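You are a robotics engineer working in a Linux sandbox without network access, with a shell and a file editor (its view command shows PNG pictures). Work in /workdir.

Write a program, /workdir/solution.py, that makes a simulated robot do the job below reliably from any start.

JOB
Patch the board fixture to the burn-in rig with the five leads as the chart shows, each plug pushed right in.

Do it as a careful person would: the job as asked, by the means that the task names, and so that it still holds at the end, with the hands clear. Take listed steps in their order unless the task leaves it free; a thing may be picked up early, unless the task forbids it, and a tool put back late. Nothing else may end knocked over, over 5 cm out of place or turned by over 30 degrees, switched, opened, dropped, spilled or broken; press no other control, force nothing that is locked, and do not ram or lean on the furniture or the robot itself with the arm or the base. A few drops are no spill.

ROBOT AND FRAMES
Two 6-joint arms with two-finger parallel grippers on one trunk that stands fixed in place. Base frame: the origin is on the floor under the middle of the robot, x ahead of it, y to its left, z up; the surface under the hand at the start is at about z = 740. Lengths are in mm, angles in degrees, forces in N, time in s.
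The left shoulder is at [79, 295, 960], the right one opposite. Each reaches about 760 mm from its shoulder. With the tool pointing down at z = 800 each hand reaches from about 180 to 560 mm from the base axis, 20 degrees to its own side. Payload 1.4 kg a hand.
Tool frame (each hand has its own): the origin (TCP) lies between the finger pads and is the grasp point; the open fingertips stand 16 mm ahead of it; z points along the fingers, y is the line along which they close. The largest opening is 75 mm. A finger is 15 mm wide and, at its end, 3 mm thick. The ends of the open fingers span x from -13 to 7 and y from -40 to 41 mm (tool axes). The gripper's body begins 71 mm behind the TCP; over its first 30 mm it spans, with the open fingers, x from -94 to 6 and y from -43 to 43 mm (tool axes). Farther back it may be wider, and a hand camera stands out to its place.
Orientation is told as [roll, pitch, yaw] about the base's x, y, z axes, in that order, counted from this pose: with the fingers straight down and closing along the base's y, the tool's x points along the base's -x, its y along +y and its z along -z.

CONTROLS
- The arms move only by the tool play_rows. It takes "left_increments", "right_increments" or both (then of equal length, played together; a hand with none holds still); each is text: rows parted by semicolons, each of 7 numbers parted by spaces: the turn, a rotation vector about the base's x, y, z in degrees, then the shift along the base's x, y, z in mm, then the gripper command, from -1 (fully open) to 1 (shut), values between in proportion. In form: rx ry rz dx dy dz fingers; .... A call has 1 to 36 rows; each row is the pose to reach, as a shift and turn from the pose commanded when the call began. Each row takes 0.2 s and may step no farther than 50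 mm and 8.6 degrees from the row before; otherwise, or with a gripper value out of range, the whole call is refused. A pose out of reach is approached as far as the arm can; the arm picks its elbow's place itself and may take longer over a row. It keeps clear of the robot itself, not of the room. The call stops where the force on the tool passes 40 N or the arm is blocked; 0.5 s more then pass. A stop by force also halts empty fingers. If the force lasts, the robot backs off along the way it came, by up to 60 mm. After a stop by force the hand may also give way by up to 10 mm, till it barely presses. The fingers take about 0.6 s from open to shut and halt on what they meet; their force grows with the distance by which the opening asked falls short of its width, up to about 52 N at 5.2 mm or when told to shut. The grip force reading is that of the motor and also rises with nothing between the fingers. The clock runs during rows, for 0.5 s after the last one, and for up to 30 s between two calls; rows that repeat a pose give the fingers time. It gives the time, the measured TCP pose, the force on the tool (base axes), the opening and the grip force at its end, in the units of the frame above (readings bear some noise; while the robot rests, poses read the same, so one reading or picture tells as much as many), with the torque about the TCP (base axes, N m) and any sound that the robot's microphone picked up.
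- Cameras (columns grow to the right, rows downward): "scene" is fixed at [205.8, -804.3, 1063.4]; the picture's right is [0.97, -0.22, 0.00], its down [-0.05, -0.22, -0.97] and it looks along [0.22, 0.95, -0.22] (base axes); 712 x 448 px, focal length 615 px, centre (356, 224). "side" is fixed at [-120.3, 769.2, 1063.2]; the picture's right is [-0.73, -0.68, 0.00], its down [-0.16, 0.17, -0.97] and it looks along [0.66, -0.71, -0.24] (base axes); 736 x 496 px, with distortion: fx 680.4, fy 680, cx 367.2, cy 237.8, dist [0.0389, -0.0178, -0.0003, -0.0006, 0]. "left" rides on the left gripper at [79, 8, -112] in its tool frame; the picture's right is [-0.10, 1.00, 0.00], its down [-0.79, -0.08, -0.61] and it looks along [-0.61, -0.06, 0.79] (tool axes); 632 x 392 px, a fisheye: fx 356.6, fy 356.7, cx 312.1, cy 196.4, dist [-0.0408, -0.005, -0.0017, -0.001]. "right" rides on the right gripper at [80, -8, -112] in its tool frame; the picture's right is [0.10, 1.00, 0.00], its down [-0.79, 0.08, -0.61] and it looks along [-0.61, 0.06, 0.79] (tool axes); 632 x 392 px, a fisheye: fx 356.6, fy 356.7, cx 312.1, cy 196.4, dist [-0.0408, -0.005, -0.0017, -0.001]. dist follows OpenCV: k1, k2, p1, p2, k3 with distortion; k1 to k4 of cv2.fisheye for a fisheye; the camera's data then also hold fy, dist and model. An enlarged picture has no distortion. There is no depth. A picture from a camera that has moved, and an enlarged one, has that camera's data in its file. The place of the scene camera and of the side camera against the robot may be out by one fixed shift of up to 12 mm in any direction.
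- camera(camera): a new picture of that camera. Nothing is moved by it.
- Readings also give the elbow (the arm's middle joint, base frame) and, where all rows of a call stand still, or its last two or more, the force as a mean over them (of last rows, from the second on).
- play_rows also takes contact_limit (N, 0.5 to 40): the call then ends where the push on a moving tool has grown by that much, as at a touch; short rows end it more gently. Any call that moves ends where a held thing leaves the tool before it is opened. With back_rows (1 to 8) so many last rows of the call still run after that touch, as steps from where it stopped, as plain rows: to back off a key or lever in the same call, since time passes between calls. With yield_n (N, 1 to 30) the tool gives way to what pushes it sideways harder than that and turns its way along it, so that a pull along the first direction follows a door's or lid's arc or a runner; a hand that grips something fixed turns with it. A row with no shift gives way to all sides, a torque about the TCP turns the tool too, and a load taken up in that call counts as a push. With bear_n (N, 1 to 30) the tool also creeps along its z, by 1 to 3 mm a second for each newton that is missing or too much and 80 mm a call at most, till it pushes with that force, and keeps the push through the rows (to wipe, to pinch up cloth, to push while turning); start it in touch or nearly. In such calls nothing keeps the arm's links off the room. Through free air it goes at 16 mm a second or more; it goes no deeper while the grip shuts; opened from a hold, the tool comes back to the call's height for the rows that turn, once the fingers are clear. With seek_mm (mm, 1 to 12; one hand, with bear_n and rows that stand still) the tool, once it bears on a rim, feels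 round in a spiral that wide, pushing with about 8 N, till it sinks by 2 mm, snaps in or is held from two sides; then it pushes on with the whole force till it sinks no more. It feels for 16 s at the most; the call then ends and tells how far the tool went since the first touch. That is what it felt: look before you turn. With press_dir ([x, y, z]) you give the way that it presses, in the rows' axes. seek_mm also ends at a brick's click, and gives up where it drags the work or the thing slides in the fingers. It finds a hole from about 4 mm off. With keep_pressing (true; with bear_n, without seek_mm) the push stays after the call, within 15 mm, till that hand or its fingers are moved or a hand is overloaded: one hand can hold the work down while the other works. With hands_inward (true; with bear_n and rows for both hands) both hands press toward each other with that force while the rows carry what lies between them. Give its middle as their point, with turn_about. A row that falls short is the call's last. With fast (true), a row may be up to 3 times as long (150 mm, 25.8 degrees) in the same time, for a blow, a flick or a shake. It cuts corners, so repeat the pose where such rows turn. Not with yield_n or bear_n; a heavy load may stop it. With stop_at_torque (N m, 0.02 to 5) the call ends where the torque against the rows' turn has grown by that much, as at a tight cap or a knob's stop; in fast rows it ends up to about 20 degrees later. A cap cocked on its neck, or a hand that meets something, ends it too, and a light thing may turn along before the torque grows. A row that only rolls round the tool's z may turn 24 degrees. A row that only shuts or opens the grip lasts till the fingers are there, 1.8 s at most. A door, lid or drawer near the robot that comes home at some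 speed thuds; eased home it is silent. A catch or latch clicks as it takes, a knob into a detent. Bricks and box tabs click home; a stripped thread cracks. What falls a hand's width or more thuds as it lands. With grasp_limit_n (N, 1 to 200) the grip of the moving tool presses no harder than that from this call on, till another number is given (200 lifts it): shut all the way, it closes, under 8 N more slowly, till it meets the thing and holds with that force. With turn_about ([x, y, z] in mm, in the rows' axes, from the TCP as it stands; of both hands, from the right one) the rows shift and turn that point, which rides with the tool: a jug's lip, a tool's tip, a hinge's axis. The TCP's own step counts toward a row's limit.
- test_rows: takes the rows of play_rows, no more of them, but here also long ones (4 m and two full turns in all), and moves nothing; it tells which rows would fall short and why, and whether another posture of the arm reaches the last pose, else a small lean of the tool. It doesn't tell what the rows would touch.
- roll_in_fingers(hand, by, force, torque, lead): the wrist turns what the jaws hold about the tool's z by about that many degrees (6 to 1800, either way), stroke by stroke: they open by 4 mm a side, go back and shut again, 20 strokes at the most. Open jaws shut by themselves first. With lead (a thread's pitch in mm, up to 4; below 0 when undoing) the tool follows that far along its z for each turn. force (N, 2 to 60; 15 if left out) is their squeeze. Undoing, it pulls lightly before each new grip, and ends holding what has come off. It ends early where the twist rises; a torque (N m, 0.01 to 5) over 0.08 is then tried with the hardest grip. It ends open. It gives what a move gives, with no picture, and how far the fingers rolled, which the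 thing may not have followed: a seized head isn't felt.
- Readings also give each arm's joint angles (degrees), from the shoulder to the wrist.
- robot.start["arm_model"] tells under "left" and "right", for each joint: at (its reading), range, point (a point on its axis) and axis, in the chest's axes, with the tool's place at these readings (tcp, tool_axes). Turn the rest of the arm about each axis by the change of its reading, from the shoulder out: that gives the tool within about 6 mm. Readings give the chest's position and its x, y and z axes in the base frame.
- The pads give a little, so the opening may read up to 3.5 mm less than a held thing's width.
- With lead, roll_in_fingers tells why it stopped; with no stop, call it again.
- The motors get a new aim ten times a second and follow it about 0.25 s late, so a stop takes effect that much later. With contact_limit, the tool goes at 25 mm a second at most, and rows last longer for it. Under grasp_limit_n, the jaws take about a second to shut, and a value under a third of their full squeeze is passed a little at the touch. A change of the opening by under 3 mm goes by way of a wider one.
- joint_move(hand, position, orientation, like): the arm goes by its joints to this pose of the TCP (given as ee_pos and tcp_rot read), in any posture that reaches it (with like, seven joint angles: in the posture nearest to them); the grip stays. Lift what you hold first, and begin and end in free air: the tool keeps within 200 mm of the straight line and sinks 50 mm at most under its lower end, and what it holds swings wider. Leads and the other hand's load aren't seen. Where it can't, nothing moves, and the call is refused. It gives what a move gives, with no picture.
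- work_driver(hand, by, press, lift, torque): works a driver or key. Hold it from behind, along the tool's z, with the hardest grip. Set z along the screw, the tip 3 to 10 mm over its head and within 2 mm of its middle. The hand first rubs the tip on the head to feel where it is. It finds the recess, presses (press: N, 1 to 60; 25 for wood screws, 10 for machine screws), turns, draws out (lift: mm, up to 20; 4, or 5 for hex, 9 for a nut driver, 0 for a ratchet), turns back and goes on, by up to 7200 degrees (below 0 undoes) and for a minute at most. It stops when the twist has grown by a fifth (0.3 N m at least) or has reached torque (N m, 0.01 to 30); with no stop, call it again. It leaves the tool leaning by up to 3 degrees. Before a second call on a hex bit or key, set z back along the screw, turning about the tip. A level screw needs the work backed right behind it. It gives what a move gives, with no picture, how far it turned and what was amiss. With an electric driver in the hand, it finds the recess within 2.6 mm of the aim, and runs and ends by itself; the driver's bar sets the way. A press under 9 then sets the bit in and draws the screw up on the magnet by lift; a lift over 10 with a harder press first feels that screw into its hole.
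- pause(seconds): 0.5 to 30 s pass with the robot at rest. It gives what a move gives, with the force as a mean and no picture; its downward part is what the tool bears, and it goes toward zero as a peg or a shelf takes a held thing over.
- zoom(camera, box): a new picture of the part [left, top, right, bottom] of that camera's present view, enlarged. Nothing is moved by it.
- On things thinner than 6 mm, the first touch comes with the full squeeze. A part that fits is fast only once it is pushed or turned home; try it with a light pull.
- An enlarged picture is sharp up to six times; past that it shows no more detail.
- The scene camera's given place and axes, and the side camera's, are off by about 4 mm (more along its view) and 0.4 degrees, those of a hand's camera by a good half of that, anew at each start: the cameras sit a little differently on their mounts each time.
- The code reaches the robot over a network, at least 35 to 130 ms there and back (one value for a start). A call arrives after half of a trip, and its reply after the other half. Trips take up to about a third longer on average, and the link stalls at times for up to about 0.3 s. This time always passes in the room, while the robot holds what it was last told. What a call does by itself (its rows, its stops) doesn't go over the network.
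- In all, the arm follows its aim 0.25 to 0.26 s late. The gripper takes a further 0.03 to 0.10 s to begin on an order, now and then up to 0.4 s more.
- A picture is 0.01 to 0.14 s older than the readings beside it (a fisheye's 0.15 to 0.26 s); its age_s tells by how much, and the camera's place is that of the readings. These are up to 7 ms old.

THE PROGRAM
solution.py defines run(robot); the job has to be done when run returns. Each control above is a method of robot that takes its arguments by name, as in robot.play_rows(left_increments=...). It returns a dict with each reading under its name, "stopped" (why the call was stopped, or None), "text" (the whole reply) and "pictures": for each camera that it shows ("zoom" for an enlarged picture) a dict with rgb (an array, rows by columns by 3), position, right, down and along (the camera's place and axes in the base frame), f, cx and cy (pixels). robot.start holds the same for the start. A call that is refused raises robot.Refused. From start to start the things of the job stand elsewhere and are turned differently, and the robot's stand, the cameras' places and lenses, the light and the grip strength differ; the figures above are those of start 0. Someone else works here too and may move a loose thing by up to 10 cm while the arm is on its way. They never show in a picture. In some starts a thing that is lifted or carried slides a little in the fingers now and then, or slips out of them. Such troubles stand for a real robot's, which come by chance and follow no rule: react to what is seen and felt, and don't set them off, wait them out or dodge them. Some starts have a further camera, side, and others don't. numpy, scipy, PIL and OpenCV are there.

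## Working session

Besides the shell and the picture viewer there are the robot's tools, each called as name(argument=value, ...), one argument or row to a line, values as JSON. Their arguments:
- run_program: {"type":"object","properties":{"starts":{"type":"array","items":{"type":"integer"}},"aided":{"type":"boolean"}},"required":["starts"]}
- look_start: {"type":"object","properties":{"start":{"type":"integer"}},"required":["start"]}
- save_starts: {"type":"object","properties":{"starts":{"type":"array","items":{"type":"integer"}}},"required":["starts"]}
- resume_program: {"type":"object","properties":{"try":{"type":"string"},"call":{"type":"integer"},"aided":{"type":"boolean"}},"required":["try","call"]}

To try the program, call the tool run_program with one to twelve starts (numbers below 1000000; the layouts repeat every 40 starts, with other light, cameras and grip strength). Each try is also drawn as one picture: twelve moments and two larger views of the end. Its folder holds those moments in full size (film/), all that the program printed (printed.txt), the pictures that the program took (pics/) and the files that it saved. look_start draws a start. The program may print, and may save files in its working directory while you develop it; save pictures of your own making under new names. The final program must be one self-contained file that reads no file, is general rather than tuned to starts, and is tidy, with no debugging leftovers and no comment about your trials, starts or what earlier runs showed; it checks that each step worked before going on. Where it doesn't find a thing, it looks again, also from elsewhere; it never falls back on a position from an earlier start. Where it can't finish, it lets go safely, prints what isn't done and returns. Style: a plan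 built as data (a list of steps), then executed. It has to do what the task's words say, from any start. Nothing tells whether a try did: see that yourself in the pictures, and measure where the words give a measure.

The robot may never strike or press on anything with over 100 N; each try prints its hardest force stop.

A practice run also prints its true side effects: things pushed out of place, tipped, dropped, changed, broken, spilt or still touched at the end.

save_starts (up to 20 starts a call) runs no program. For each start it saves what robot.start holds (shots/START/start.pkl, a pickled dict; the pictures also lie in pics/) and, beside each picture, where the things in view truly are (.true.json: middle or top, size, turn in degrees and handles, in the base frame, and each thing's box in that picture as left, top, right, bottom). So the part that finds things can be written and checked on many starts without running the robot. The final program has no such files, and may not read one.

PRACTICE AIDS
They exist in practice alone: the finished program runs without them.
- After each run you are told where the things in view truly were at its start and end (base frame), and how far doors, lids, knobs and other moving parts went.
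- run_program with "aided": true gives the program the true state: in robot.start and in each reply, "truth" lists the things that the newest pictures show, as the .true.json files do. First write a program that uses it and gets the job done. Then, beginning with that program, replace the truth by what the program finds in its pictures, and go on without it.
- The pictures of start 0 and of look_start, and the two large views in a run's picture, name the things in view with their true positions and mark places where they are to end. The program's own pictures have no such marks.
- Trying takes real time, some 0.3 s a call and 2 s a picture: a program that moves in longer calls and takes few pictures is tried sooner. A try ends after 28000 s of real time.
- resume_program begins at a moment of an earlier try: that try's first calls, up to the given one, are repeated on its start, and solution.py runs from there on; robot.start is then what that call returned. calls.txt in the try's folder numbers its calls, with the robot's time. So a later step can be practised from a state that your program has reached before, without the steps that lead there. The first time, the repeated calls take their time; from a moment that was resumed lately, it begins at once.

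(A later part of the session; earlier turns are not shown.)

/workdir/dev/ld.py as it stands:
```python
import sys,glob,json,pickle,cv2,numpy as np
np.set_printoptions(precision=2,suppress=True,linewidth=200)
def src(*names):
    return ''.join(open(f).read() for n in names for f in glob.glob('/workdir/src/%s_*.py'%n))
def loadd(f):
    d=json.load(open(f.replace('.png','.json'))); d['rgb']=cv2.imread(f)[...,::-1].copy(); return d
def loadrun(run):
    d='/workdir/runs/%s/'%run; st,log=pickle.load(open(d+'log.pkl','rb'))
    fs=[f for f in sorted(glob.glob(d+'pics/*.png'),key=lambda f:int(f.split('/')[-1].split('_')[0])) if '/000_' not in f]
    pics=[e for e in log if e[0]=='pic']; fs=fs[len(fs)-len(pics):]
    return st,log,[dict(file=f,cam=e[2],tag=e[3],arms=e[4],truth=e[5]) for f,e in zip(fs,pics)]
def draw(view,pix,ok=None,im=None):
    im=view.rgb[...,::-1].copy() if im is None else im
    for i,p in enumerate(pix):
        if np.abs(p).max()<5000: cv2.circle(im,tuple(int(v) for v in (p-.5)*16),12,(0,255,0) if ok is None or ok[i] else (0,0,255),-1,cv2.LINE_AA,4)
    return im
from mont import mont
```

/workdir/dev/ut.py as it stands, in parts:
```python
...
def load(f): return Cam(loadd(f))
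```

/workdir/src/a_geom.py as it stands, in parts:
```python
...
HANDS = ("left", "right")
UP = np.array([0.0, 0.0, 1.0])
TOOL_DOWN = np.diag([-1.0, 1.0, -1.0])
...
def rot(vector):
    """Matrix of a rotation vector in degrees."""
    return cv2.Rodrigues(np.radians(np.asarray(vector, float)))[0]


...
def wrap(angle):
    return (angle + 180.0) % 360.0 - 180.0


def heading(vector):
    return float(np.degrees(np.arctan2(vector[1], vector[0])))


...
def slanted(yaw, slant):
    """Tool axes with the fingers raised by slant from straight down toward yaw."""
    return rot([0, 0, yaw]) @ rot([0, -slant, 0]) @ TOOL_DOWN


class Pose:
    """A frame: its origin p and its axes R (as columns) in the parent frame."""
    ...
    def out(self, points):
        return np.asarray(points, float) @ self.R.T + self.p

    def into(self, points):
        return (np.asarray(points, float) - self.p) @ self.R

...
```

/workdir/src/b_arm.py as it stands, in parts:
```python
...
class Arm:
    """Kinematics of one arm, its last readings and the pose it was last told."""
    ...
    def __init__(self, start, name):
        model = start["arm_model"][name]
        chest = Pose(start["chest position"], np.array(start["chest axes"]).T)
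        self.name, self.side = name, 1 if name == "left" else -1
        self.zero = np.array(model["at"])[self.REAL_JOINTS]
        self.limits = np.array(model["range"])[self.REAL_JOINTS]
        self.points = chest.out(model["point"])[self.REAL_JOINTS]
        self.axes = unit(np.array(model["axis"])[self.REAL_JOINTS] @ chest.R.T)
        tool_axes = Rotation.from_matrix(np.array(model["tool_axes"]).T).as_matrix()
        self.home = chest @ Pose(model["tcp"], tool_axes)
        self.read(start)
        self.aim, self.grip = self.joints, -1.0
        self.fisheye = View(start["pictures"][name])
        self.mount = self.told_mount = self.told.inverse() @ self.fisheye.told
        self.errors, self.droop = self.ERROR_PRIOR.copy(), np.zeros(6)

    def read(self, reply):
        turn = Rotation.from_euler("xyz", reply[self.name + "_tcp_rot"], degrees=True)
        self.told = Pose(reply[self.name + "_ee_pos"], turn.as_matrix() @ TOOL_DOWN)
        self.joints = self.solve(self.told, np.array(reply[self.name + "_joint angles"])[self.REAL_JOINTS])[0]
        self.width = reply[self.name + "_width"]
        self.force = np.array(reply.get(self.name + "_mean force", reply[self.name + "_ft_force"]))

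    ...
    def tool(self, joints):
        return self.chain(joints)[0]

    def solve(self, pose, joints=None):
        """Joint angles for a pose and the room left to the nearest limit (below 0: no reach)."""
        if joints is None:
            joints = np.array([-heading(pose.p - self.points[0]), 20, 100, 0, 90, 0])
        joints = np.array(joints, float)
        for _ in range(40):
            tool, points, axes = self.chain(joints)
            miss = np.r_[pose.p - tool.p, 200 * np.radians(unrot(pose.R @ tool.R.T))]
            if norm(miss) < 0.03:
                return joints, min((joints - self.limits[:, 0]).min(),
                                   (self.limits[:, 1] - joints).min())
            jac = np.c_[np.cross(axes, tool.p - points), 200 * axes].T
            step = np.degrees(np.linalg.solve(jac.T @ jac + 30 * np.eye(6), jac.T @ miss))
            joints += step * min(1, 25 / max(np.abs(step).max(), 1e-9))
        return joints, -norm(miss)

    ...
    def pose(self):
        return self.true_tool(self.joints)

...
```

View /workdir/start0/pics/000_scene.png

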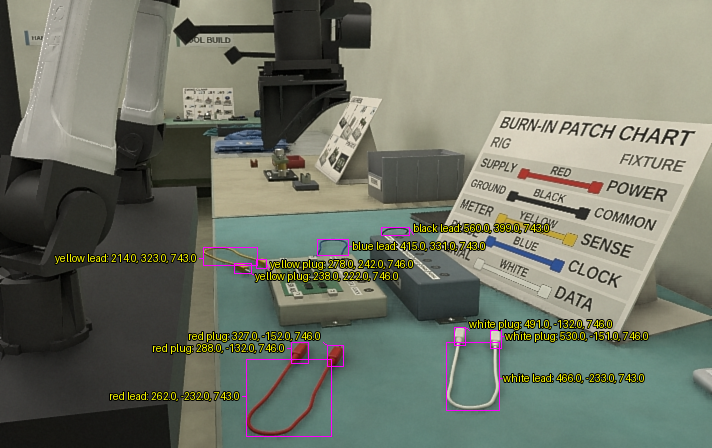

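View /workdir/start0/pics/000_side.png

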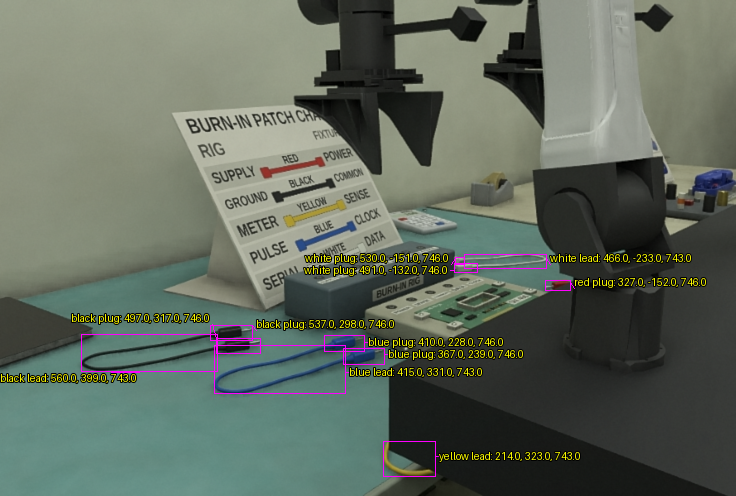

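```bash
cd /workdir && for r in 013_start0 014_start0 015_start0 016_start0; do echo == $r; ls runs/$r/film | tr '\n' ' '; echo; grep -c . runs/$r/printed.txt; grep -n "STOP\|width" runs/$r/printed.txt | head -12; done; cat dev/mont.py; python - <<E
import pickle,numpy as np
st=pickle.load(open('shots/0/start.pkl','rb'))
m=st['arm_model']['left']
for k in m: print(k,m[k])
E
```

```text
== 013_start0
00_0s.png 01_21s.png 02_45s.png 03_80s.png 04_102s.png 05_115s.png 06_134s.png 07_163s.png 08_199s.png 09_235s.png 10_278s.png 11_285s.png 
106
10:width 10.9
13:width 16.0
17:width 14.8
19:  STOP call 64 stopped in row 15 (left hand): the force on the tool passed its limit at 45 N (the readings are from after the stop); the commanded pose is now the measured one []
39:  STOP call 92 stopped in row 4 (left hand): the arm was blocked; the commanded pose is now the measured one []
43:  STOP call 100 stopped in row 7 (left hand): the arm was blocked (hand on something outside); the commanded pose is now the measured one []
44:  STOP call 101 None ['right hand out of reach, approached as far as the arm can']
45:  STOP call 102 None ['right hand out of reach, approached as far as the arm can']
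47:  STOP call 104 None ['right hand out of reach, approached as far as the arm can']
49:  STOP call 106 None ['right hand out of reach, approached as far as the arm can']
51:  STOP call 108 None ['right hand out of reach, approached as far as the arm can']
75:  STOP call 136 None ['right hand out of reach, approached as far as the arm can']
== 014_start0
00_0s.png 01_24s.png 02_38s.png 03_60s.png 04_80s.png 05_102s.png 06_114s.png 07_142s.png 08_149s.png 09_184s.png 10_216s.png 11_248s.png 
81
9:width 10.9
14:width 16.0
20:width 15.2
37:  STOP call 94 stopped in row 13 (left hand): the force on the tool passed its limit at 43 N (the readings are from after the stop); the commanded pose is now the measured one []
41:  STOP call 106 None ['right hand out of reach, approached as far as the arm can']
42:  STOP call 107 None ['right hand out of reach, approached as far as the arm can']
64:  STOP call 130 None ['right hand out of reach, approached as far as the arm can']
== 015_start0
00_0s.png 01_17s.png 02_24s.png 03_42s.png 04_57s.png 05_65s.png 06_83s.png 07_92s.png 08_105s.png 09_122s.png 10_130s.png 11_132s.png 
32
6:width 10.9 [-0.4 -1.  -2.5]
29:  STOP call 70 stopped in row 4 (left hand): the arm was blocked; the commanded pose is now the measured one []
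== 016_start0
00_0s.png 01_23s.png 02_48s.png 03_71s.png 04_97s.png 05_120s.png 06_144s.png 07_175s.png 08_210s.png 09_250s.png 10_296s.png 11_340s.png 
49
6:width 10.9 [ 0.1 -1.1 -2.4]
import sys, cv2, numpy as np
def mont(files,cols,out,scale=1.0,labels=None):
    ims=[cv2.imread(f) if isinstance(f,str) else f for f in files]
    h=max(i.shape[0] for i in ims); w=max(i.shape[1] for i in ims)
    rows=(len(ims)+cols-1)//cols
    M=np.zeros((rows*h,cols*w,3),np.uint8)
    for k,i in enumerate(ims):
        i=i.copy()
        if labels: cv2.putText(i,str(labels[k]),(5,18),0,0.6,(0,255,255),2)
        M[k//cols*h:k//cols*h+i.shape[0],k%cols*w:k%cols*w+i.shape[1]]=i
    if scale!=1: M=cv2.resize(M,None,fx=scale,fy=scale,interpolation=cv2.INTER_AREA if scale<1 else cv2.INTER_CUBIC)
    cv2.imwrite(out,M)
if __name__=='__main__':
    mont(sys.argv[4:],int(sys.argv[2]),sys.argv[1],float(sys.argv[3]),labels=[s[-28:] for s in sys.argv[4:]])
at [13.39, 9.35, 0.0, 95.14, 75.4, 90.15, 13.15]
range [[-148.0, 173.0], [-88.0, 118.0], [0.0, 0.0], [2.0, 175.0], [-88.0, 88.0], [2.0, 178.0], [-118.0, 118.0]]
point [[60.0, 300.0, -40.9], [79.5, 295.3, 0.0], [79.5, 295.3, 0.0], [121.2, 285.4, 260.5], [366.5, 227.0, 257.3], [405.1, 217.8, 183.4], [366.8, 227.1, 148.0]]
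axis [[0.0, 0.0, -1.0], [0.2316, 0.9728, 0.0], [0.0, 0.0, 0.0], [0.2316, 0.9728, 0.0], [0.2316, 0.9728, 0.0], [0.9728, -0.2316, 0.0021], [-0.0026, -0.0021, 1.0]]
slides [False, False, False, False, False, False, False]
tcp [323.1, 227.5, 16.9]
tool_axes [[-1.0, 0.0042, -0.0026], [0.0042, 1.0, 0.0021], [0.0026, 0.0021, -1.0]]
```

```bash
cd /workdir && python dev/mont.py pics/m.png 3 0.7 runs/014_start0/film/0[3-9]*.png runs/014_start0/film/1*.png
```

```text
(no output)
```

View /workdir/pics/m.png

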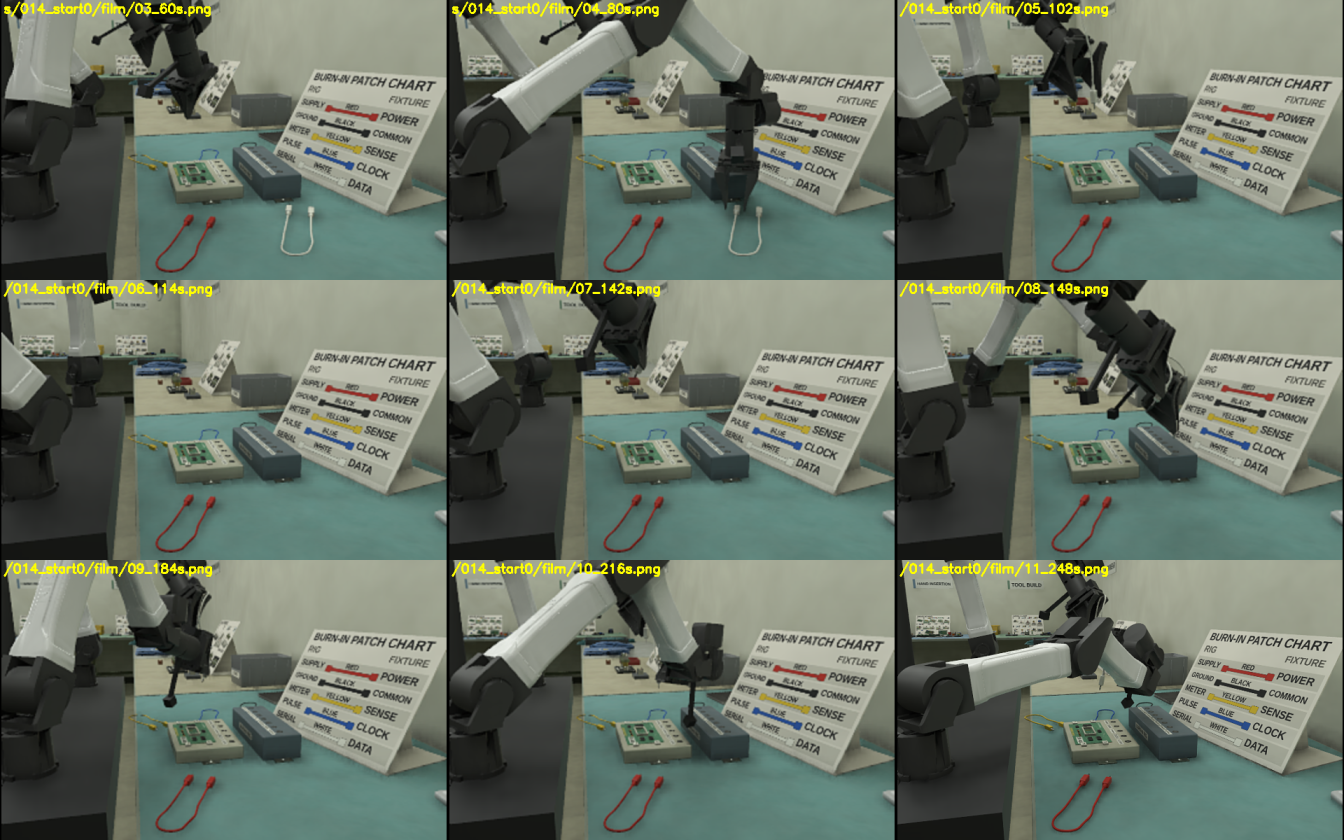

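```bash
cd /workdir/dev && cat > u8.py <<'E'
from ld import *
exec(src('a','b'))
st=pickle.load(open('/workdir/shots/0/start.pkl','rb'))
A,B=[Arm(st,n) for n in HANDS]
def hang(e,el,rho):
    R=slanted(e,-35+el); pin=R@[.819,0,.574]
    return rot(pin*rho)@R
def best(a,T):
    az=-heading(T.p-a.points[0]); r=[a.solve(T,np.array(q)) for q in ([az,20,100,0,90,0],[az,10,90,-40,90,60],[az,10,90,-40,90,-60])]
    return max(r,key=lambda x:x[1])
es=range(-20,-150,-15)
print(' '*22,' '.join('%4d'%e for e in es))
for H,z in (((340,100),1190),((340,100),1120),((300,160),1150),((400,140),1150)):
    print('H',H,z,'A radial',round(heading(np.array([*H,0])-A.points[0])))
    for el in (0,25,50):
      for rho in (0,-30,-60,-90,30,60,90):
        row=[best(A,Pose(np.array([*H,z]),hang(e,el,rho)))[1] for e in es]
        if max(row)>5: print('   el %2d rho %3d       '%(el,rho),' '.join('%4d'%max(-99,r) for r in row))
print(hang(-126,0,90)[:,2],hang(-126,0,-90)[:,2])
for z in (820,860,900,940):
  print('catch z',z)
  for P in ((280,0),(280,60),(320,0),(320,60),(360,60),(320,120)):
    print(P,' '.join('%4d'%max(-99,best(B,Pose([*P,z],slanted(y,55)))[1]) for y in range(10,100,10)))
E
python u8.py
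```

```text
                        -20  -35  -50  -65  -80  -95 -110 -125 -140
H (340, 100) 1190 A radial -36
   el  0 rho -60         -99  -99  -86  -56  -31  -35    5   30   35
   el  0 rho -90         -60  -50  -40  -23  -17   -5    7   23   28
   el 25 rho -60         -99  -99  -82  -56  -22  -17    7   21   30
   el 25 rho -90         -59  -49  -39  -29  -24  -16   17   30   48
   el 50 rho -60         -93  -74  -50  -23  -21    1   12   17   18
   el 50 rho -90         -56  -47  -39  -47  -14    0   25   40   46
H (340, 100) 1120 A radial -36
   el  0 rho -30         -88  -81  -68  -48  -22  -33  -11    6   21
   el  0 rho -60         -83  -71  -51  -24  -45  -12   22   30   35
   el  0 rho -90         -60  -49  -27  -29  -17   -5    7   23   28
   el 25 rho -30         -61  -51  -37  -21  -32  -12   -1    6   12
   el 25 rho -60         -75  -59  -36  -11  -17    6   25   38   45
   el 25 rho -90         -59  -49  -39  -18  -20    2   17   30   45
   el 50 rho -30         -14  -30  -12   -3    3    7    8    6    2
   el 50 rho -60         -47  -27   -2  -10    8   21   30   34   35
   el 50 rho -90         -56  -47  -32   -2  -15   18   34   48   59
H (300, 160) 1150 A radial -30
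   el  0 rho -30         -47  -39  -26   -9  -44  -29  -15   -1   11
   el  0 rho -60         -35  -22   -4  -56  -38  -16   11   29   37
   el  0 rho -90         -18  -49  -39  -29  -18   -7    4   19   26
   el 25 rho -60         -37  -25   -2  -37  -18    0   15   27   33
   el 25 rho -90         -32  -19  -39  -30  -21   -8   16   28   45
   el 50 rho -60         -17  -52  -29  -12    2   13   20   24   22
   el 50 rho -90         -31  -14  -38  -43  -19    9   31   42   47
H (400, 140) 1150 A radial -25
   el  0 rho -30         -99  -99  -95  -72  -44   -9   -8   11   22
   el  0 rho -60         -99  -97  -67  -42    0    8   29   38   24
   el  0 rho -90         -52  -42  -31  -13   -7    5   20   28   28
   el 25 rho -30         -99  -87  -69  -49  -26   -3   -7    1    6
   el 25 rho -60         -99  -86  -59  -26  -12   13   29   39   41
   el 25 rho -90         -52  -42  -31  -22  -19   16   28   45   52
   el 50 rho -60         -75  -50  -22  -10    9   21   27   29   27
   el 50 rho -90         -49  -41  -53  -15    2   32   45   56   58
[-0.33  0.95 -0.  ] [ 1.   -0.02 -0.  ]
catch z 820
(280, 0)   37   31   27   24   22   23   24   28   32
(280, 60)   41   45   40   37   35   34   35   38   42
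(320, 0)   40   35   31   29   28   29   32   35   41
(320, 60)   45   49   44   41   40   40   42   45   49
(360, 60)   48   53   49   47   46   47   49   53   48
(320, 120)   43   50   59   56   53   53   54   57   56
catch z 860
(280, 0)   40   34   29   27   25   25   27   30   35
(280, 60)   41   48   43   39   37   37   38   40   44
(320, 0)   42   37   33   31   31   32   34   38   43
(320, 60)   45   51   46   44   42   42   44   47   51
(360, 60)   48   55   51   49   48   49   51   55   48
(320, 120)   43   50   59   58   55   55   56   59   56
catch z 900
(280, 0)   43   38   34   31   30   30   32   35   39
(280, 60)   41   48   47   43   41   40   41   44   48
(320, 0)   46   41   38   35   35   36   38   42   46
(320, 60)   45   53   50   47   46   46   48   51   51
(360, 60)   48   57   55   52   52   52   55   57   48
(320, 120)   43   50   59   61   59   58   59   62   56
catch z 940
(280, 0)   43   44   40   37   36   36   37   40   45
(280, 60)   41   48   52   48   46   46   47   49   53
(320, 0)   47   47   43   41   40   41   44   47   46
(320, 60)   45   53   55   52   51   51   53   56   51
(360, 60)   48   57   60   57   57   57   60   57   48
(320, 120)   43   50   59   66   63   63   64   65   56
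```

```bash
cd /workdir && python - <<'E'
s=open('src/a_geom.py').read()
s=open('src/b_arm.py').read()
s=s.replace('''        if joints is None:
            joints = np.array([-heading(pose.p - self.points[0]), 20, 100, 0, 90, 0])
        joints = np.array(joints, float)
''','''        if joints is None:
            yaw = heading(pose.out(self.wrist) - self.points[0])
            pitch, swing, roll = Rotation.from_matrix(rot([0, 0, -yaw]) @ pose.R @ TOOL_DOWN).as_euler("YXZ", True)
            joints = [-yaw, 20, 100, 60 + wrap(pitch + 60) - 60, 90 + swing, roll]
        joints = np.array(joints, float)
''').replace("60 + wrap(pitch + 60) - 60","wrap(pitch + 60)")
s=s.replace('''        self.read(start)
        self.aim''','''        self.wrist = self.home.into(self.points[5]) * [1, 1, 0] + self.home.into(self.points[4]) * UP
        self.limits[2, 0] += 18     # keeps the elbow from stretching out
        self.read(start)
        self.aim''')
open('src/b_arm.py','w').write(s)
E
cd dev; python - <<'E'
import json
for t in json.load(open('/workdir/shots/1/pics/000_scene.true.json'))['things']: print({k:v for k,v in t.items() if k!='box'})
E
```

```text
{'name': 'red lead', 'centre': [396.0, -381.0, 743.0], 'corners': [[400.0, -443.0, 742.0], [434.0, -311.0, 746.0], [391.0, -301.0, 746.0], [367.0, -436.0, 742.0]], 'top_z': 746.0}
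{'name': 'red plug', 'centre': [439.0, -287.0, 746.0], 'size': [12.0, 12.0, 52.0], 'yaw': -52.0, 'tilt': 90, 'foot_top_z': [740.0, 752.0]}
{'name': 'red plug', 'centre': [396.0, -278.0, 746.0], 'size': [12.0, 12.0, 52.0], 'yaw': -44.0, 'tilt': 90, 'foot_top_z': [740.0, 752.0]}
{'name': 'black lead', 'centre': [600.0, 230.0, 743.0], 'corners': [[614.0, 151.0, 746.0], [625.0, 290.0, 742.0], [591.0, 290.0, 742.0], [571.0, 156.0, 746.0]], 'top_z': 746.0}
{'name': 'black plug', 'centre': [612.0, 127.0, 746.0], 'size': [12.0, 12.0, 52.0], 'yaw': -99.0, 'tilt': 90, 'foot_top_z': [740.0, 752.0]}
{'name': 'black plug', 'centre': [568.0, 132.0, 746.0], 'size': [12.0, 12.0, 52.0], 'yaw': -90.0, 'tilt': 90, 'foot_top_z': [740.0, 752.0]}
{'name': 'yellow lead', 'centre': [305.0, 237.0, 743.0], 'corners': [[302.0, 157.0, 746.0], [345.0, 168.0, 746.0], [311.0, 297.0, 742.0], [273.0, 287.0, 742.0]], 'top_z': 746.0}
{'name': 'yellow plug', 'centre': [351.0, 144.0, 746.0], 'size': [12.0, 12.0, 52.0], 'yaw': -51.0, 'tilt': 90, 'foot_top_z': [740.0, 752.0]}
{'name': 'yellow plug', 'centre': [308.0, 134.0, 746.0], 'size': [12.0, 12.0, 52.0], 'yaw': -80.0, 'tilt': 90, 'foot_top_z': [740.0, 752.0]}
{'name': 'blue lead', 'centre': [468.0, 248.0, 743.0], 'corners': [[465.0, 167.0, 746.0], [508.0, 178.0, 746.0], [469.0, 308.0, 742.0], [434.0, 298.0, 742.0]], 'top_z': 746.0}
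{'name': 'blue plug', 'centre': [514.0, 155.0, 746.0], 'size': [12.0, 12.0, 52.0], 'yaw': -69.0, 'tilt': 90, 'foot_top_z': [740.0, 752.0]}
{'name': 'blue plug', 'centre': [471.0, 144.0, 746.0], 'size': [12.0, 12.0, 52.0], 'yaw': -103.0, 'tilt': 90, 'foot_top_z': [740.0, 752.0]}
{'name': 'white lead', 'centre': [496.0, -428.0, 743.0], 'corners': [[499.0, -489.0, 742.0], [535.0, -358.0, 746.0], [492.0, -348.0, 746.0], [467.0, -489.0, 742.0]], 'top_z': 746.0}
{'name': 'white plug', 'centre': [540.0, -334.0, 746.0], 'size': [12.0, 12.0, 52.0], 'yaw': -72.0, 'tilt': 90, 'foot_top_z': [740.0, 752.0]}
{'name': 'white plug', 'centre': [497.0, -325.0, 746.0], 'size': [12.0, 12.0, 52.0], 'yaw': -68.0, 'tilt': 90, 'foot_top_z': [740.0, 752.0]}
```

```bash
cd /workdir/dev; python - <<'E'
import json,glob,collections
c=collections.Counter()
for f in glob.glob('/workdir/shots/*/pics/*.true.json'):
    for t in json.load(open(f))['things']: c[t['name']]+=1
print(c)
E
ls /workdir/dev/*.pkl /workdir/dev/*.npy /workdir/dev/*.json 2>/dev/null; cat t5.py t6.py t7.py | head -60
```

```text
Counter({'red plug': 240, 'black plug': 240, 'yellow plug': 240, 'blue plug': 240, 'white plug': 240, 'red lead': 120, 'black lead': 120, 'yellow lead': 120, 'blue lead': 120, 'white lead': 120, 'patch chart': 32})
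/workdir/dev/cal.pkl
from ld import *
exec(src('a','b'))
exec(open('t3.py').read().split('for run')[0].split("rb'))")[1])
for run in ('011_start40','011_start80'):
    st,log,pics=loadrun(run); arms={h:Arm(st,h) for h in HANDS}
    for h in HANDS:
        D=np.array([p['arms'][h][0]-p['arms'][h][4] for p in pics if p['cam']==h]); T=np.array([torque(arms[h],p['arms'][h][0]) for p in pics if p['cam']==h])
        print(run,h,'mean',D.mean(0),'std',D.std(0),'tau',T.mean(0),T.std(0),'slope',np.array([np.polyfit(T[:,j],D[:,j],1)[0] for j in range(1,5)]))
a=arms['left']
for x in (280,330,380):
  for z in (1250,1300,1350,1400):
    yaw=heading(np.array([x-60,-300]))
    print(x,z,[int(a.solve(Pose([x,0,z],slanted(yaw,s)))[1]) for s in (60,75,90,105,120,135)],a.solve(Pose([x,0,z],slanted(yaw,105)))[0],'low',a.solve(Pose([x,0,z-355],slanted(yaw,53))))
for r in (350,400,500,600,650,680,700):
    print(r,[int(a.solve(Pose([60+r,300,818],slanted(y,53)))[1]) for y in (-75,-60,-45,-30,-15,0,15,30,45,60)],a.solve(Pose([60+r,300,818],slanted(0,53)))[0])
from ld import *
exec(src('a','b','c','d'))
st=pickle.load(open('../shots/0/start.pkl','rb')); a=Arm(st,'left')
for C in ([470,20,785],[440,-100,785],[540,-100,785],[540,140,785],[440,140,785]):
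  print(C)
  for yaw,dip,dist,px,roll in VIEWS if 0 else [(-15,52,400,(312,80),0),(-45,50,340,(312,80),0),(5,55,320,(200,80),0),(-30,45,330,(440,90),0),(-30,62,300,(312,80),45),(-30,62,300,(312,80),-60),(-20,36,340,(312,80),0),(-70,55,320,(312,80),-40)]:
    T=viewpoint(a,np.array(C),yaw,dip,dist,px,roll); q,room=a.joints_for(T); print('  ',yaw,dip,T.p.round(),q.round(),int(room))
from ld import *
exec(src('a','b','c','d','e'))
P='../runs/005_start0/pics/'; ims=[]
names=['FRONT','REAR','ROUND','PIN','COLLAR','TAIL']; base=np.array([getattr(Plug,n) for n in names])
for f,tip,end in (('045',(312,178),(334,504)),('050',(268,-45),(297,412)),('053',(313,-40),(350,418))):
    v=View(loadd(P+f+'_zoom.png')); r=v.rays([tip,end]); r=r/r[:,2:]; z=52/norm(r[0]-r[1]); A,B=r*z
    pose=Pose((A+B)/2,plug_axes(A-B,np.array([1.,0,0])))
    def outline(x):
        for n,b,d in zip(names,base,x[6:]): setattr(Plug,n,b+d)
        return Plug.outline(v,pose@Pose(x[:3],rot(x[3:6])))
    x,cov,found=fit_outline(v,outline,np.zeros(len(Plug.PARTS)),np.zeros(12),[10,10,10,10,10,15]+[.5]*6,(12,8,5,3,2,2))
    print(f,pose.p+pose.R@x[:3],x[3:6],base+x[6:],found.mean(),np.sqrt(np.diag(cov))[:6])
    ims.append(draw(v,outline(x)[0],found)[:560,180:440])
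mont(ims,3,'m1.png',1.7)
```

```bash
cd /workdir/dev; cat > u9.py <<'E'
from ld import *
exec(src('a','b'))
st=pickle.load(open('/workdir/shots/0/start.pkl','rb'))
A,B=[Arm(st,n) for n in HANDS]
print(A.wrist)
TIP=np.array([-1.5,0,16.4])+26*np.array([.819,0,.574])
def room(a,S,yaw):
    R=slanted(yaw,55); return min(a.solve(Pose(S+[0,0,h]-R@TIP,R))[1] for h in (-18,60))
for x,y,yaw in ((480,135,15),(480,135,-15),(480,-100,-15),(480,-100,15),(400,135,0),(400,0,0),(480,0,0),(440,70,0),(440,-60,0)):
    F=Pose([x,y,771],rot([0,0,yaw])); print('box',x,y,yaw,'  relyaw 0 15 25 35 45 55 65 75')
    for name,u,v,z in (('f4',0,80,0),('f0',0,-80,0),('r6',102,108,25),('r4',102,36,25),('r2',102,-36,25),('r0',102,-108,25)):
        print('   ',name,' | '.join(a.name[0]+' '.join('%4d'%max(-99,room(a,F.out([u,v,z]),yaw-a.side*d)) for d in (0,15,25,35,45,55,65,75)) for a in (A,B)))
E
python u9.py
```

```text
[ -44.04    0.06 -166.31]
box 480 135 15   relyaw 0 15 25 35 45 55 65 75
    f4 l  33   28   27   27   30   33   39   40 | r  30   45   50   52   51   47   40  -99
    f0 l  45   58   54   52   51   52   55   55 | r  63   63   62   64   66   57   48  -99
    r6 l  51   48   49   50   54   51   43   37 | r -67  -45  -37  -34  -36  -45  -59  -83
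    r4 l  60   57   56   57   59   58   49   42 | r -22   -6    0    0   -6  -21  -35  -58
    r2 l  54   69   65   64   66   65   56   47 | r  21   32   34   31   25    8  -20  -43
    r0 l  50   63   68   69   69   67   61   52 | r  43   48   47   44   37   24   -6  -37
box 480 135 -15   relyaw 0 15 25 35 45 55 65 75
    f4 l  37   40   44   48   41   35   33   19 | r -67  -30   -4   21   32   37   38   36
    f0 l  44   42   42   44   48   48   41   36 | r  37   47   55   63   59   57   58   61
    r6 l  65   66   56   48   41   36    6  -34 | r -99  -84  -67  -55  -39  -38  -40  -42
    r4 l  64   66   63   54   46   39   35   -3 | r -54  -26   -3   16   24   26   24   16
    r2 l  66   65   68   61   52   44   38   24 | r   1   38   48   54   56   57   55   50
    r0 l  70   67   68   68   58   50   42   33 | r  44   56   65   69   68   69   69   59
box 480 -100 -15   relyaw 0 15 25 35 45 55 65 75
    f4 l  65   59   59   61   63   54   46   39 | r  43   55   60   57   55   56   59   59
    f0 l  47   58   62   63   62   58   52   42 | r  38   32   30   29   31   33   38   44
    r6 l  53   56   55   51   44   32    8  -27 | r  41   56   61   64   64   62   58   51
    r4 l  38   45   45   43   37   26    0  -29 | r  52   65   68   66   67   68   59   50
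    r2 l   6   25   28   27   21    3  -18  -40 | r  57   60   58   58   60   62   53   45
    r0 l -39  -20  -14  -13  -17  -26  -40  -60 | r  54   50   49   51   53   55   46   39
box 480 -100 15   relyaw 0 15 25 35 45 55 65 75
    f4 l  39   49   58   57   55   54   55   58 | r  50   47   47   48   52   51   44  -99
    f0 l -44    1   29   41   48   51   52   49 | r  39   41   44   49   44   37   34  -99
    r6 l  46   58   68   66   65   67   66   56 | r  68   70   70   69   61   52   45  -99
    r4 l  31   51   58   63   65   64   62   57 | r  69   67   69   64   55   47   40  -99
    r2 l -35    4   26   35   39   40   38   32 | r  66   67   67   57   49   42   36  -99
    r0 l -96  -59  -41  -27  -19  -16  -18  -25 | r  65   69   60   51   43   37   17  -28
box 400 135 0   relyaw 0 15 25 35 45 55 65 75
    f4 l  15   13   14   17   21   28   36   33 | r   7   42   53   59   63   64   64   61
    f0 l  40   33   30   29   30   32   36   42 | r  43   55   52   49   48   49   51   55
    r6 l  37   37   39   43   48   41   36   33 | r -59  -29  -13    7   16   16   10   -6
    r4 l  42   40   41   43   47   48   41   36 | r   0   35   44   49   51   50   46   39
    r2 l  52   47   47   48   50   55   47   40 | r  48   60   67   70   70   69   64   55
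    r0 l  55   58   56   56   57   61   54   46 | r  51   65   65   64   64   68   59   50
box 400 0 0   relyaw 0 15 25 35 45 55 65 75
    f4 l  35   29   27   26   27   30   35   41 | r  42   54   57   54   53   53   55   59
    f0 l  42   54   57   54   53   53   55   59 | r  35   29   27   26   27   30   35   41
    r6 l  50   46   46   47   50   54   46   39 | r  46   60   65   68   68   67   63   56
    r4 l  56   57   55   55   56   60   53   45 | r  51   65   66   64   65   68   59   50
    r2 l  51   65   66   64   65   68   59   50 | r  56   57   55   55   56   60   53   45
    r0 l  46   60   65   68   68   67   63   56 | r  50   46   46   47   50   54   46   39
box 480 0 0   relyaw 0 15 25 35 45 55 65 75
    f4 l  50   45   43   44   46   50   49   42 | r  47   60   66   63   62   64   64   55
    f0 l  47   60   66   63   62   64   64   55 | r  50   45   43   44   46   50   49   42
    r6 l  67   65   65   67   62   53   45   39 | r  11   34   40   43   42   38   30   14
    r4 l  61   71   69   70   69   59   51   43 | r  48   58   61   61   60   55   48   36
    r2 l  48   58   61   61   60   55   48   36 | r  61   71   69   70   69   59   51   43
    r0 l  11   34   40   43   42   38   30   14 | r  67   65   65   67   62   53   45   39
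box 440 70 0   relyaw 0 15 25 35 45 55 65 75
    f4 l  31   27   27   28   31   36   43   37 | r  42   53   62   68   66   66   68   62
    f0 l  48   52   49   48   48   50   53   51 | r  50   49   46   44   45   47   51   49
    r6 l  51   50   51   53   56   47   40   35 | r -24   12   26   32   34   32   25   10
    r4 l  60   56   56   57   61   54   46   39 | r  34   49   55   57   57   55   50   41
    r2 l  58   66   64   64   67   61   52   44 | r  53   67   70   69   70   67   57   49
    r0 l  53   67   71   69   71   67   58   49 | r  58   66   64   64   67   60   51   44
box 440 -60 0   relyaw 0 15 25 35 45 55 65 75
    f4 l  50   47   44   43   43   46   50   48 | r  48   55   51   50   50   51   55   52
    f0 l  42   54   63   67   65   65   68   61 | r  32   28   28   29   32   36   43   38
    r6 l  59   64   63   63   66   59   51   43 | r  53   66   70   70   70   67   58   50
    r4 l  54   68   69   68   70   66   57   48 | r  57   67   65   65   67   62   53   45
    r2 l  39   53   58   60   60   57   52   43 | r  62   58   57   58   61   55   47   40
    r0 l -18   20   31   37   38   36   30   17 | r  52   50   51   54   57   48   41   36
```

```bash
cd /workdir/dev; python - <<'E'
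from ld import *
exec(src('a','b'))
st,log=pickle.load(open('/workdir/runs/014_start0/log.pkl','rb'))
A,B=[Arm(st,n) for n in HANDS]
n=0
for i,e in enumerate(log):
    if e[0]=='move' and 102<i<116:
        r=e[2]; print(i,B.tool(e[1]['right']).p,r['right_ee_pos'],e[1]['right'],r['right_joint angles'],[(k,r[k]) for k in r if 'reach' in k])
E
sed -n 104,108p ../runs/014_start0/calls.txt | cut -c1-400; python mont.py ../pics/m.png 4 0.5 ../shots/{2,3,5,7,9,12,14,17,20,23,26,29}/pics/000_scene.png
```

```text
103 [421.99   7.05 799.11] [405.2, 144.5, 890.5] [ 26.35  40.17 115.38 -21.1   38.89 -32.6 ] [35.4, 56.0, 0.0, 87.6, -47.4, 13.4, 1.4] []
104 [424.34   5.85 795.77] [407.9, 145.7, 886.7] [ 24.34  43.63 112.37 -20.29  31.5  -35.12] [34.8, 67.4, 0.0, 78.4, -77.5, 9.2, 28.2] []
105 [426.66   4.63 792.52] [407.6, 146.1, 892.5] [ 22.61  47.34 108.52 -18.04  24.33 -38.24] [34.7, 71.1, 0.0, 72.8, -87.0, 8.4, 39.9] [('right hand out of reach, approached as far as the arm can', 'row 13 (row 13: joint 4 at its end (1 is at the shoulder); short by 8.0 mm and 3.0 degrees)')]
106 [421.66   9.69 787.48] [405.7, 147.0, 893.2] [ 22.16  51.88 102.9  -12.51  17.1  -40.67] [34.9, 71.1, 0.0, 73.0, -87.6, 8.4, 40.1] [('right hand out of reach, approached as far as the arm can', 'row 1 (row 1: joint 4 at its end (1 is at the shoulder); short by 6.0 mm and 3.0 degrees)')]
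107 [424.9    6.84 788.58] [407.0, 147.0, 892.1] [ 21.8   51.28 103.65 -13.39  17.78 -41.23] [34.9, 69.4, 0.0, 74.8, -82.6, 8.2, 35.0] []
109 [424.9    6.84 789.59] [407.0, 146.9, 892.2] [ 21.8   51.11 103.68 -13.25  17.78 -41.23] [34.9, 69.4, 0.0, 74.8, -82.7, 8.2, 35.1] []
111 [422.71   3.5  779.29] [406.3, 145.0, 884.2] [ 21.8   51.73 104.01 -12.43  19.4  -41.34] [34.9, 66.6, 0.0, 79.3, -75.2, 8.8, 25.5] []
113 [420.22  -0.1  769.08] [405.7, 143.1, 881.0] [ 21.8   52.36 104.34 -11.6   21.01 -41.46] [34.8, 64.0, 0.0, 82.5, -67.8, 9.4, 17.9] []
115 [417.42  -3.95 758.95] [404.9, 141.2, 877.4] [ 21.8   52.98 104.66 -10.77  22.62 -41.58] [34.8, 61.6, 0.0, 85.1, -61.0, 10.2, 11.1] []
104 215.9 s play_rows
105 223.6 s play_rows
106 226.8 s play_rows
107 227.6 s play_rows
108 229.7 s play_rows
```

View /workdir/pics/m.png

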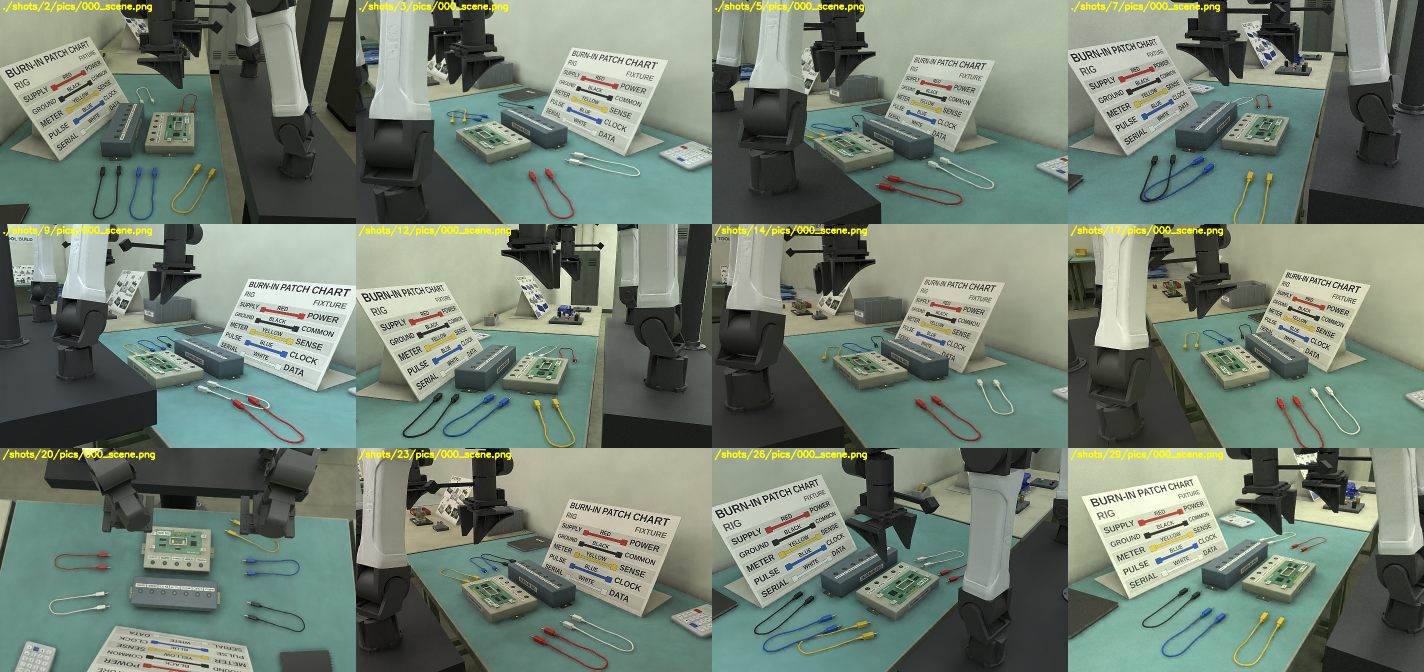

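```bash
cd /workdir/dev; python - <<'E'
from ld import *
exec(src('a','b'))
st,log=pickle.load(open('/workdir/runs/014_start0/log.pkl','rb'))
A,B=[Arm(st,n) for n in HANDS]
for i,e in enumerate(log):
    if e[0]=='move' and 68<i<104:
        r=e[2]; print(i+1,A.tool(e[1]['left']).p.round(),np.round(r['left_ee_pos']-A.tool(e[1]['left']).p),B.tool(e[1]['right']).p.round(),np.round(r['right_ee_pos']-B.tool(e[1]['right']).p),np.round(r['left_ft_force']),np.round(r['right_ft_force']),r['stopped'])
E
```

```text
70 [497. -36. 904.] [-2.  2.  5.] [ 425. -162.  943.] [-2.  3.  6.] [-3.  2. -0.] [-0. -0.  0.] None
71 [497. -36. 858.] [ 0. -0.  2.] [ 425. -162.  943.] [-2.  2.  5.] [-0.  0.  0.] [ 0. -0.  0.] None
73 [493. -35. 848.] [-0. -1.  1.] [ 425. -162.  943.] [-2.  2.  5.] [-1.  0. -0.] [-1. -1.  1.] None
75 [493. -37. 847.] [-3.  1. -1.] [ 425. -162.  943.] [-3.  2.  5.] [-1.  0. -0.] [-0.  0.  0.] None
77 [495. -37. 838.] [ 1. -1.  5.] [ 425. -162.  943.] [-3.  2.  4.] [ 1. -2.  1.] [-2. -0.  0.] None
79 [495. -37. 840.] [ 0. -1.  4.] [ 425. -162.  943.] [-3.  2.  4.] [ 0. -0.  2.] [-1.  0.  1.] None
81 [485. -29. 824.] [ 6. -6. 16.] [ 425. -162.  943.] [-3.  2.  4.] [ 1. -1.  1.] [-1.  0.  1.] None
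83 [476. -22. 806.] [ 12. -10.  23.] [ 425. -162.  943.] [-3.  2.  4.] [-1.  0.  4.] [-0.  0.  0.] None
85 [465. -13. 776.] [ 23. -19.  51.] [ 425. -162.  943.] [-3.  2.  4.] [-4.  3. 12.] [ 0. -1.  0.] None
88 [488. -32. 827.] [ 2. -1.  4.] [ 425. -162.  943.] [-3.  2.  4.] [-1.  1.  3.] [-1. -1.  1.] None
90 [488. -32. 827.] [ 2. -1.  4.] [ 425. -162.  943.] [-2.  1.  4.] [ 0. -1.  0.] [-1. -0.  1.] None
91 [467. -14. 857.] [ 4. -5. -3.] [ 425. -162.  943.] [-2.  1.  4.] [ 1. -1. -1.] [-0.  0.  1.] None
93 [470. -18. 924.] [ -2.  -0. -12.] [ 425. -162.  943.] [-2.  1.  3.] [ 0. -0. -1.] [-1. -0.  0.] None
94 [ 237.  366. 1034.] [  97. -144.  -22.] [ 425. -162.  943.] [-27. 148. 107.] [-1. -7. -3.] [1. 6. 1.] stopped in row 13 (left hand): the force on the tool passed its limit at 43 N (the readings are from after the stop); the commanded pose is now the measured one
95 [ 335.  222. 1012.] [10.  5. -4.] [397.  24. 862.] [-23. 129.  86.] [-2.  1. -2.] [-1. -2.  1.] None
96 [ 335.  222. 1012.] [10.  5. -4.] [397.  24. 816.] [-18. 131.  87.] [-2. -1. -3.] [ 0. -0. -0.] None
98 [ 335.  222. 1012.] [11.  5. -3.] [403.  18. 807.] [-14. 133.  95.] [-2.  0. -2.] [1. 1. 1.] None
100 [ 335.  222. 1012.] [11.  6. -3.] [411.  15. 807.] [-16. 132.  93.] [-1. -0. -2.] [-2. -2.  0.] None
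102 [ 335.  222. 1012.] [12.  6. -2.] [417.   9. 806.] [-18. 136.  94.] [-1. -0. -1.] [-1.  0. -0.] None
103 [ 335.  222. 1012.] [13.  6. -1.] [420.   8. 803.] [-17. 137.  93.] [-1. -1. -1.] [1. 1. 1.] None
104 [ 335.  222. 1012.] [13.  6. -1.] [422.   7. 799.] [-17. 137.  91.] [-1. -1. -1.] [1. 1. 0.] None
```

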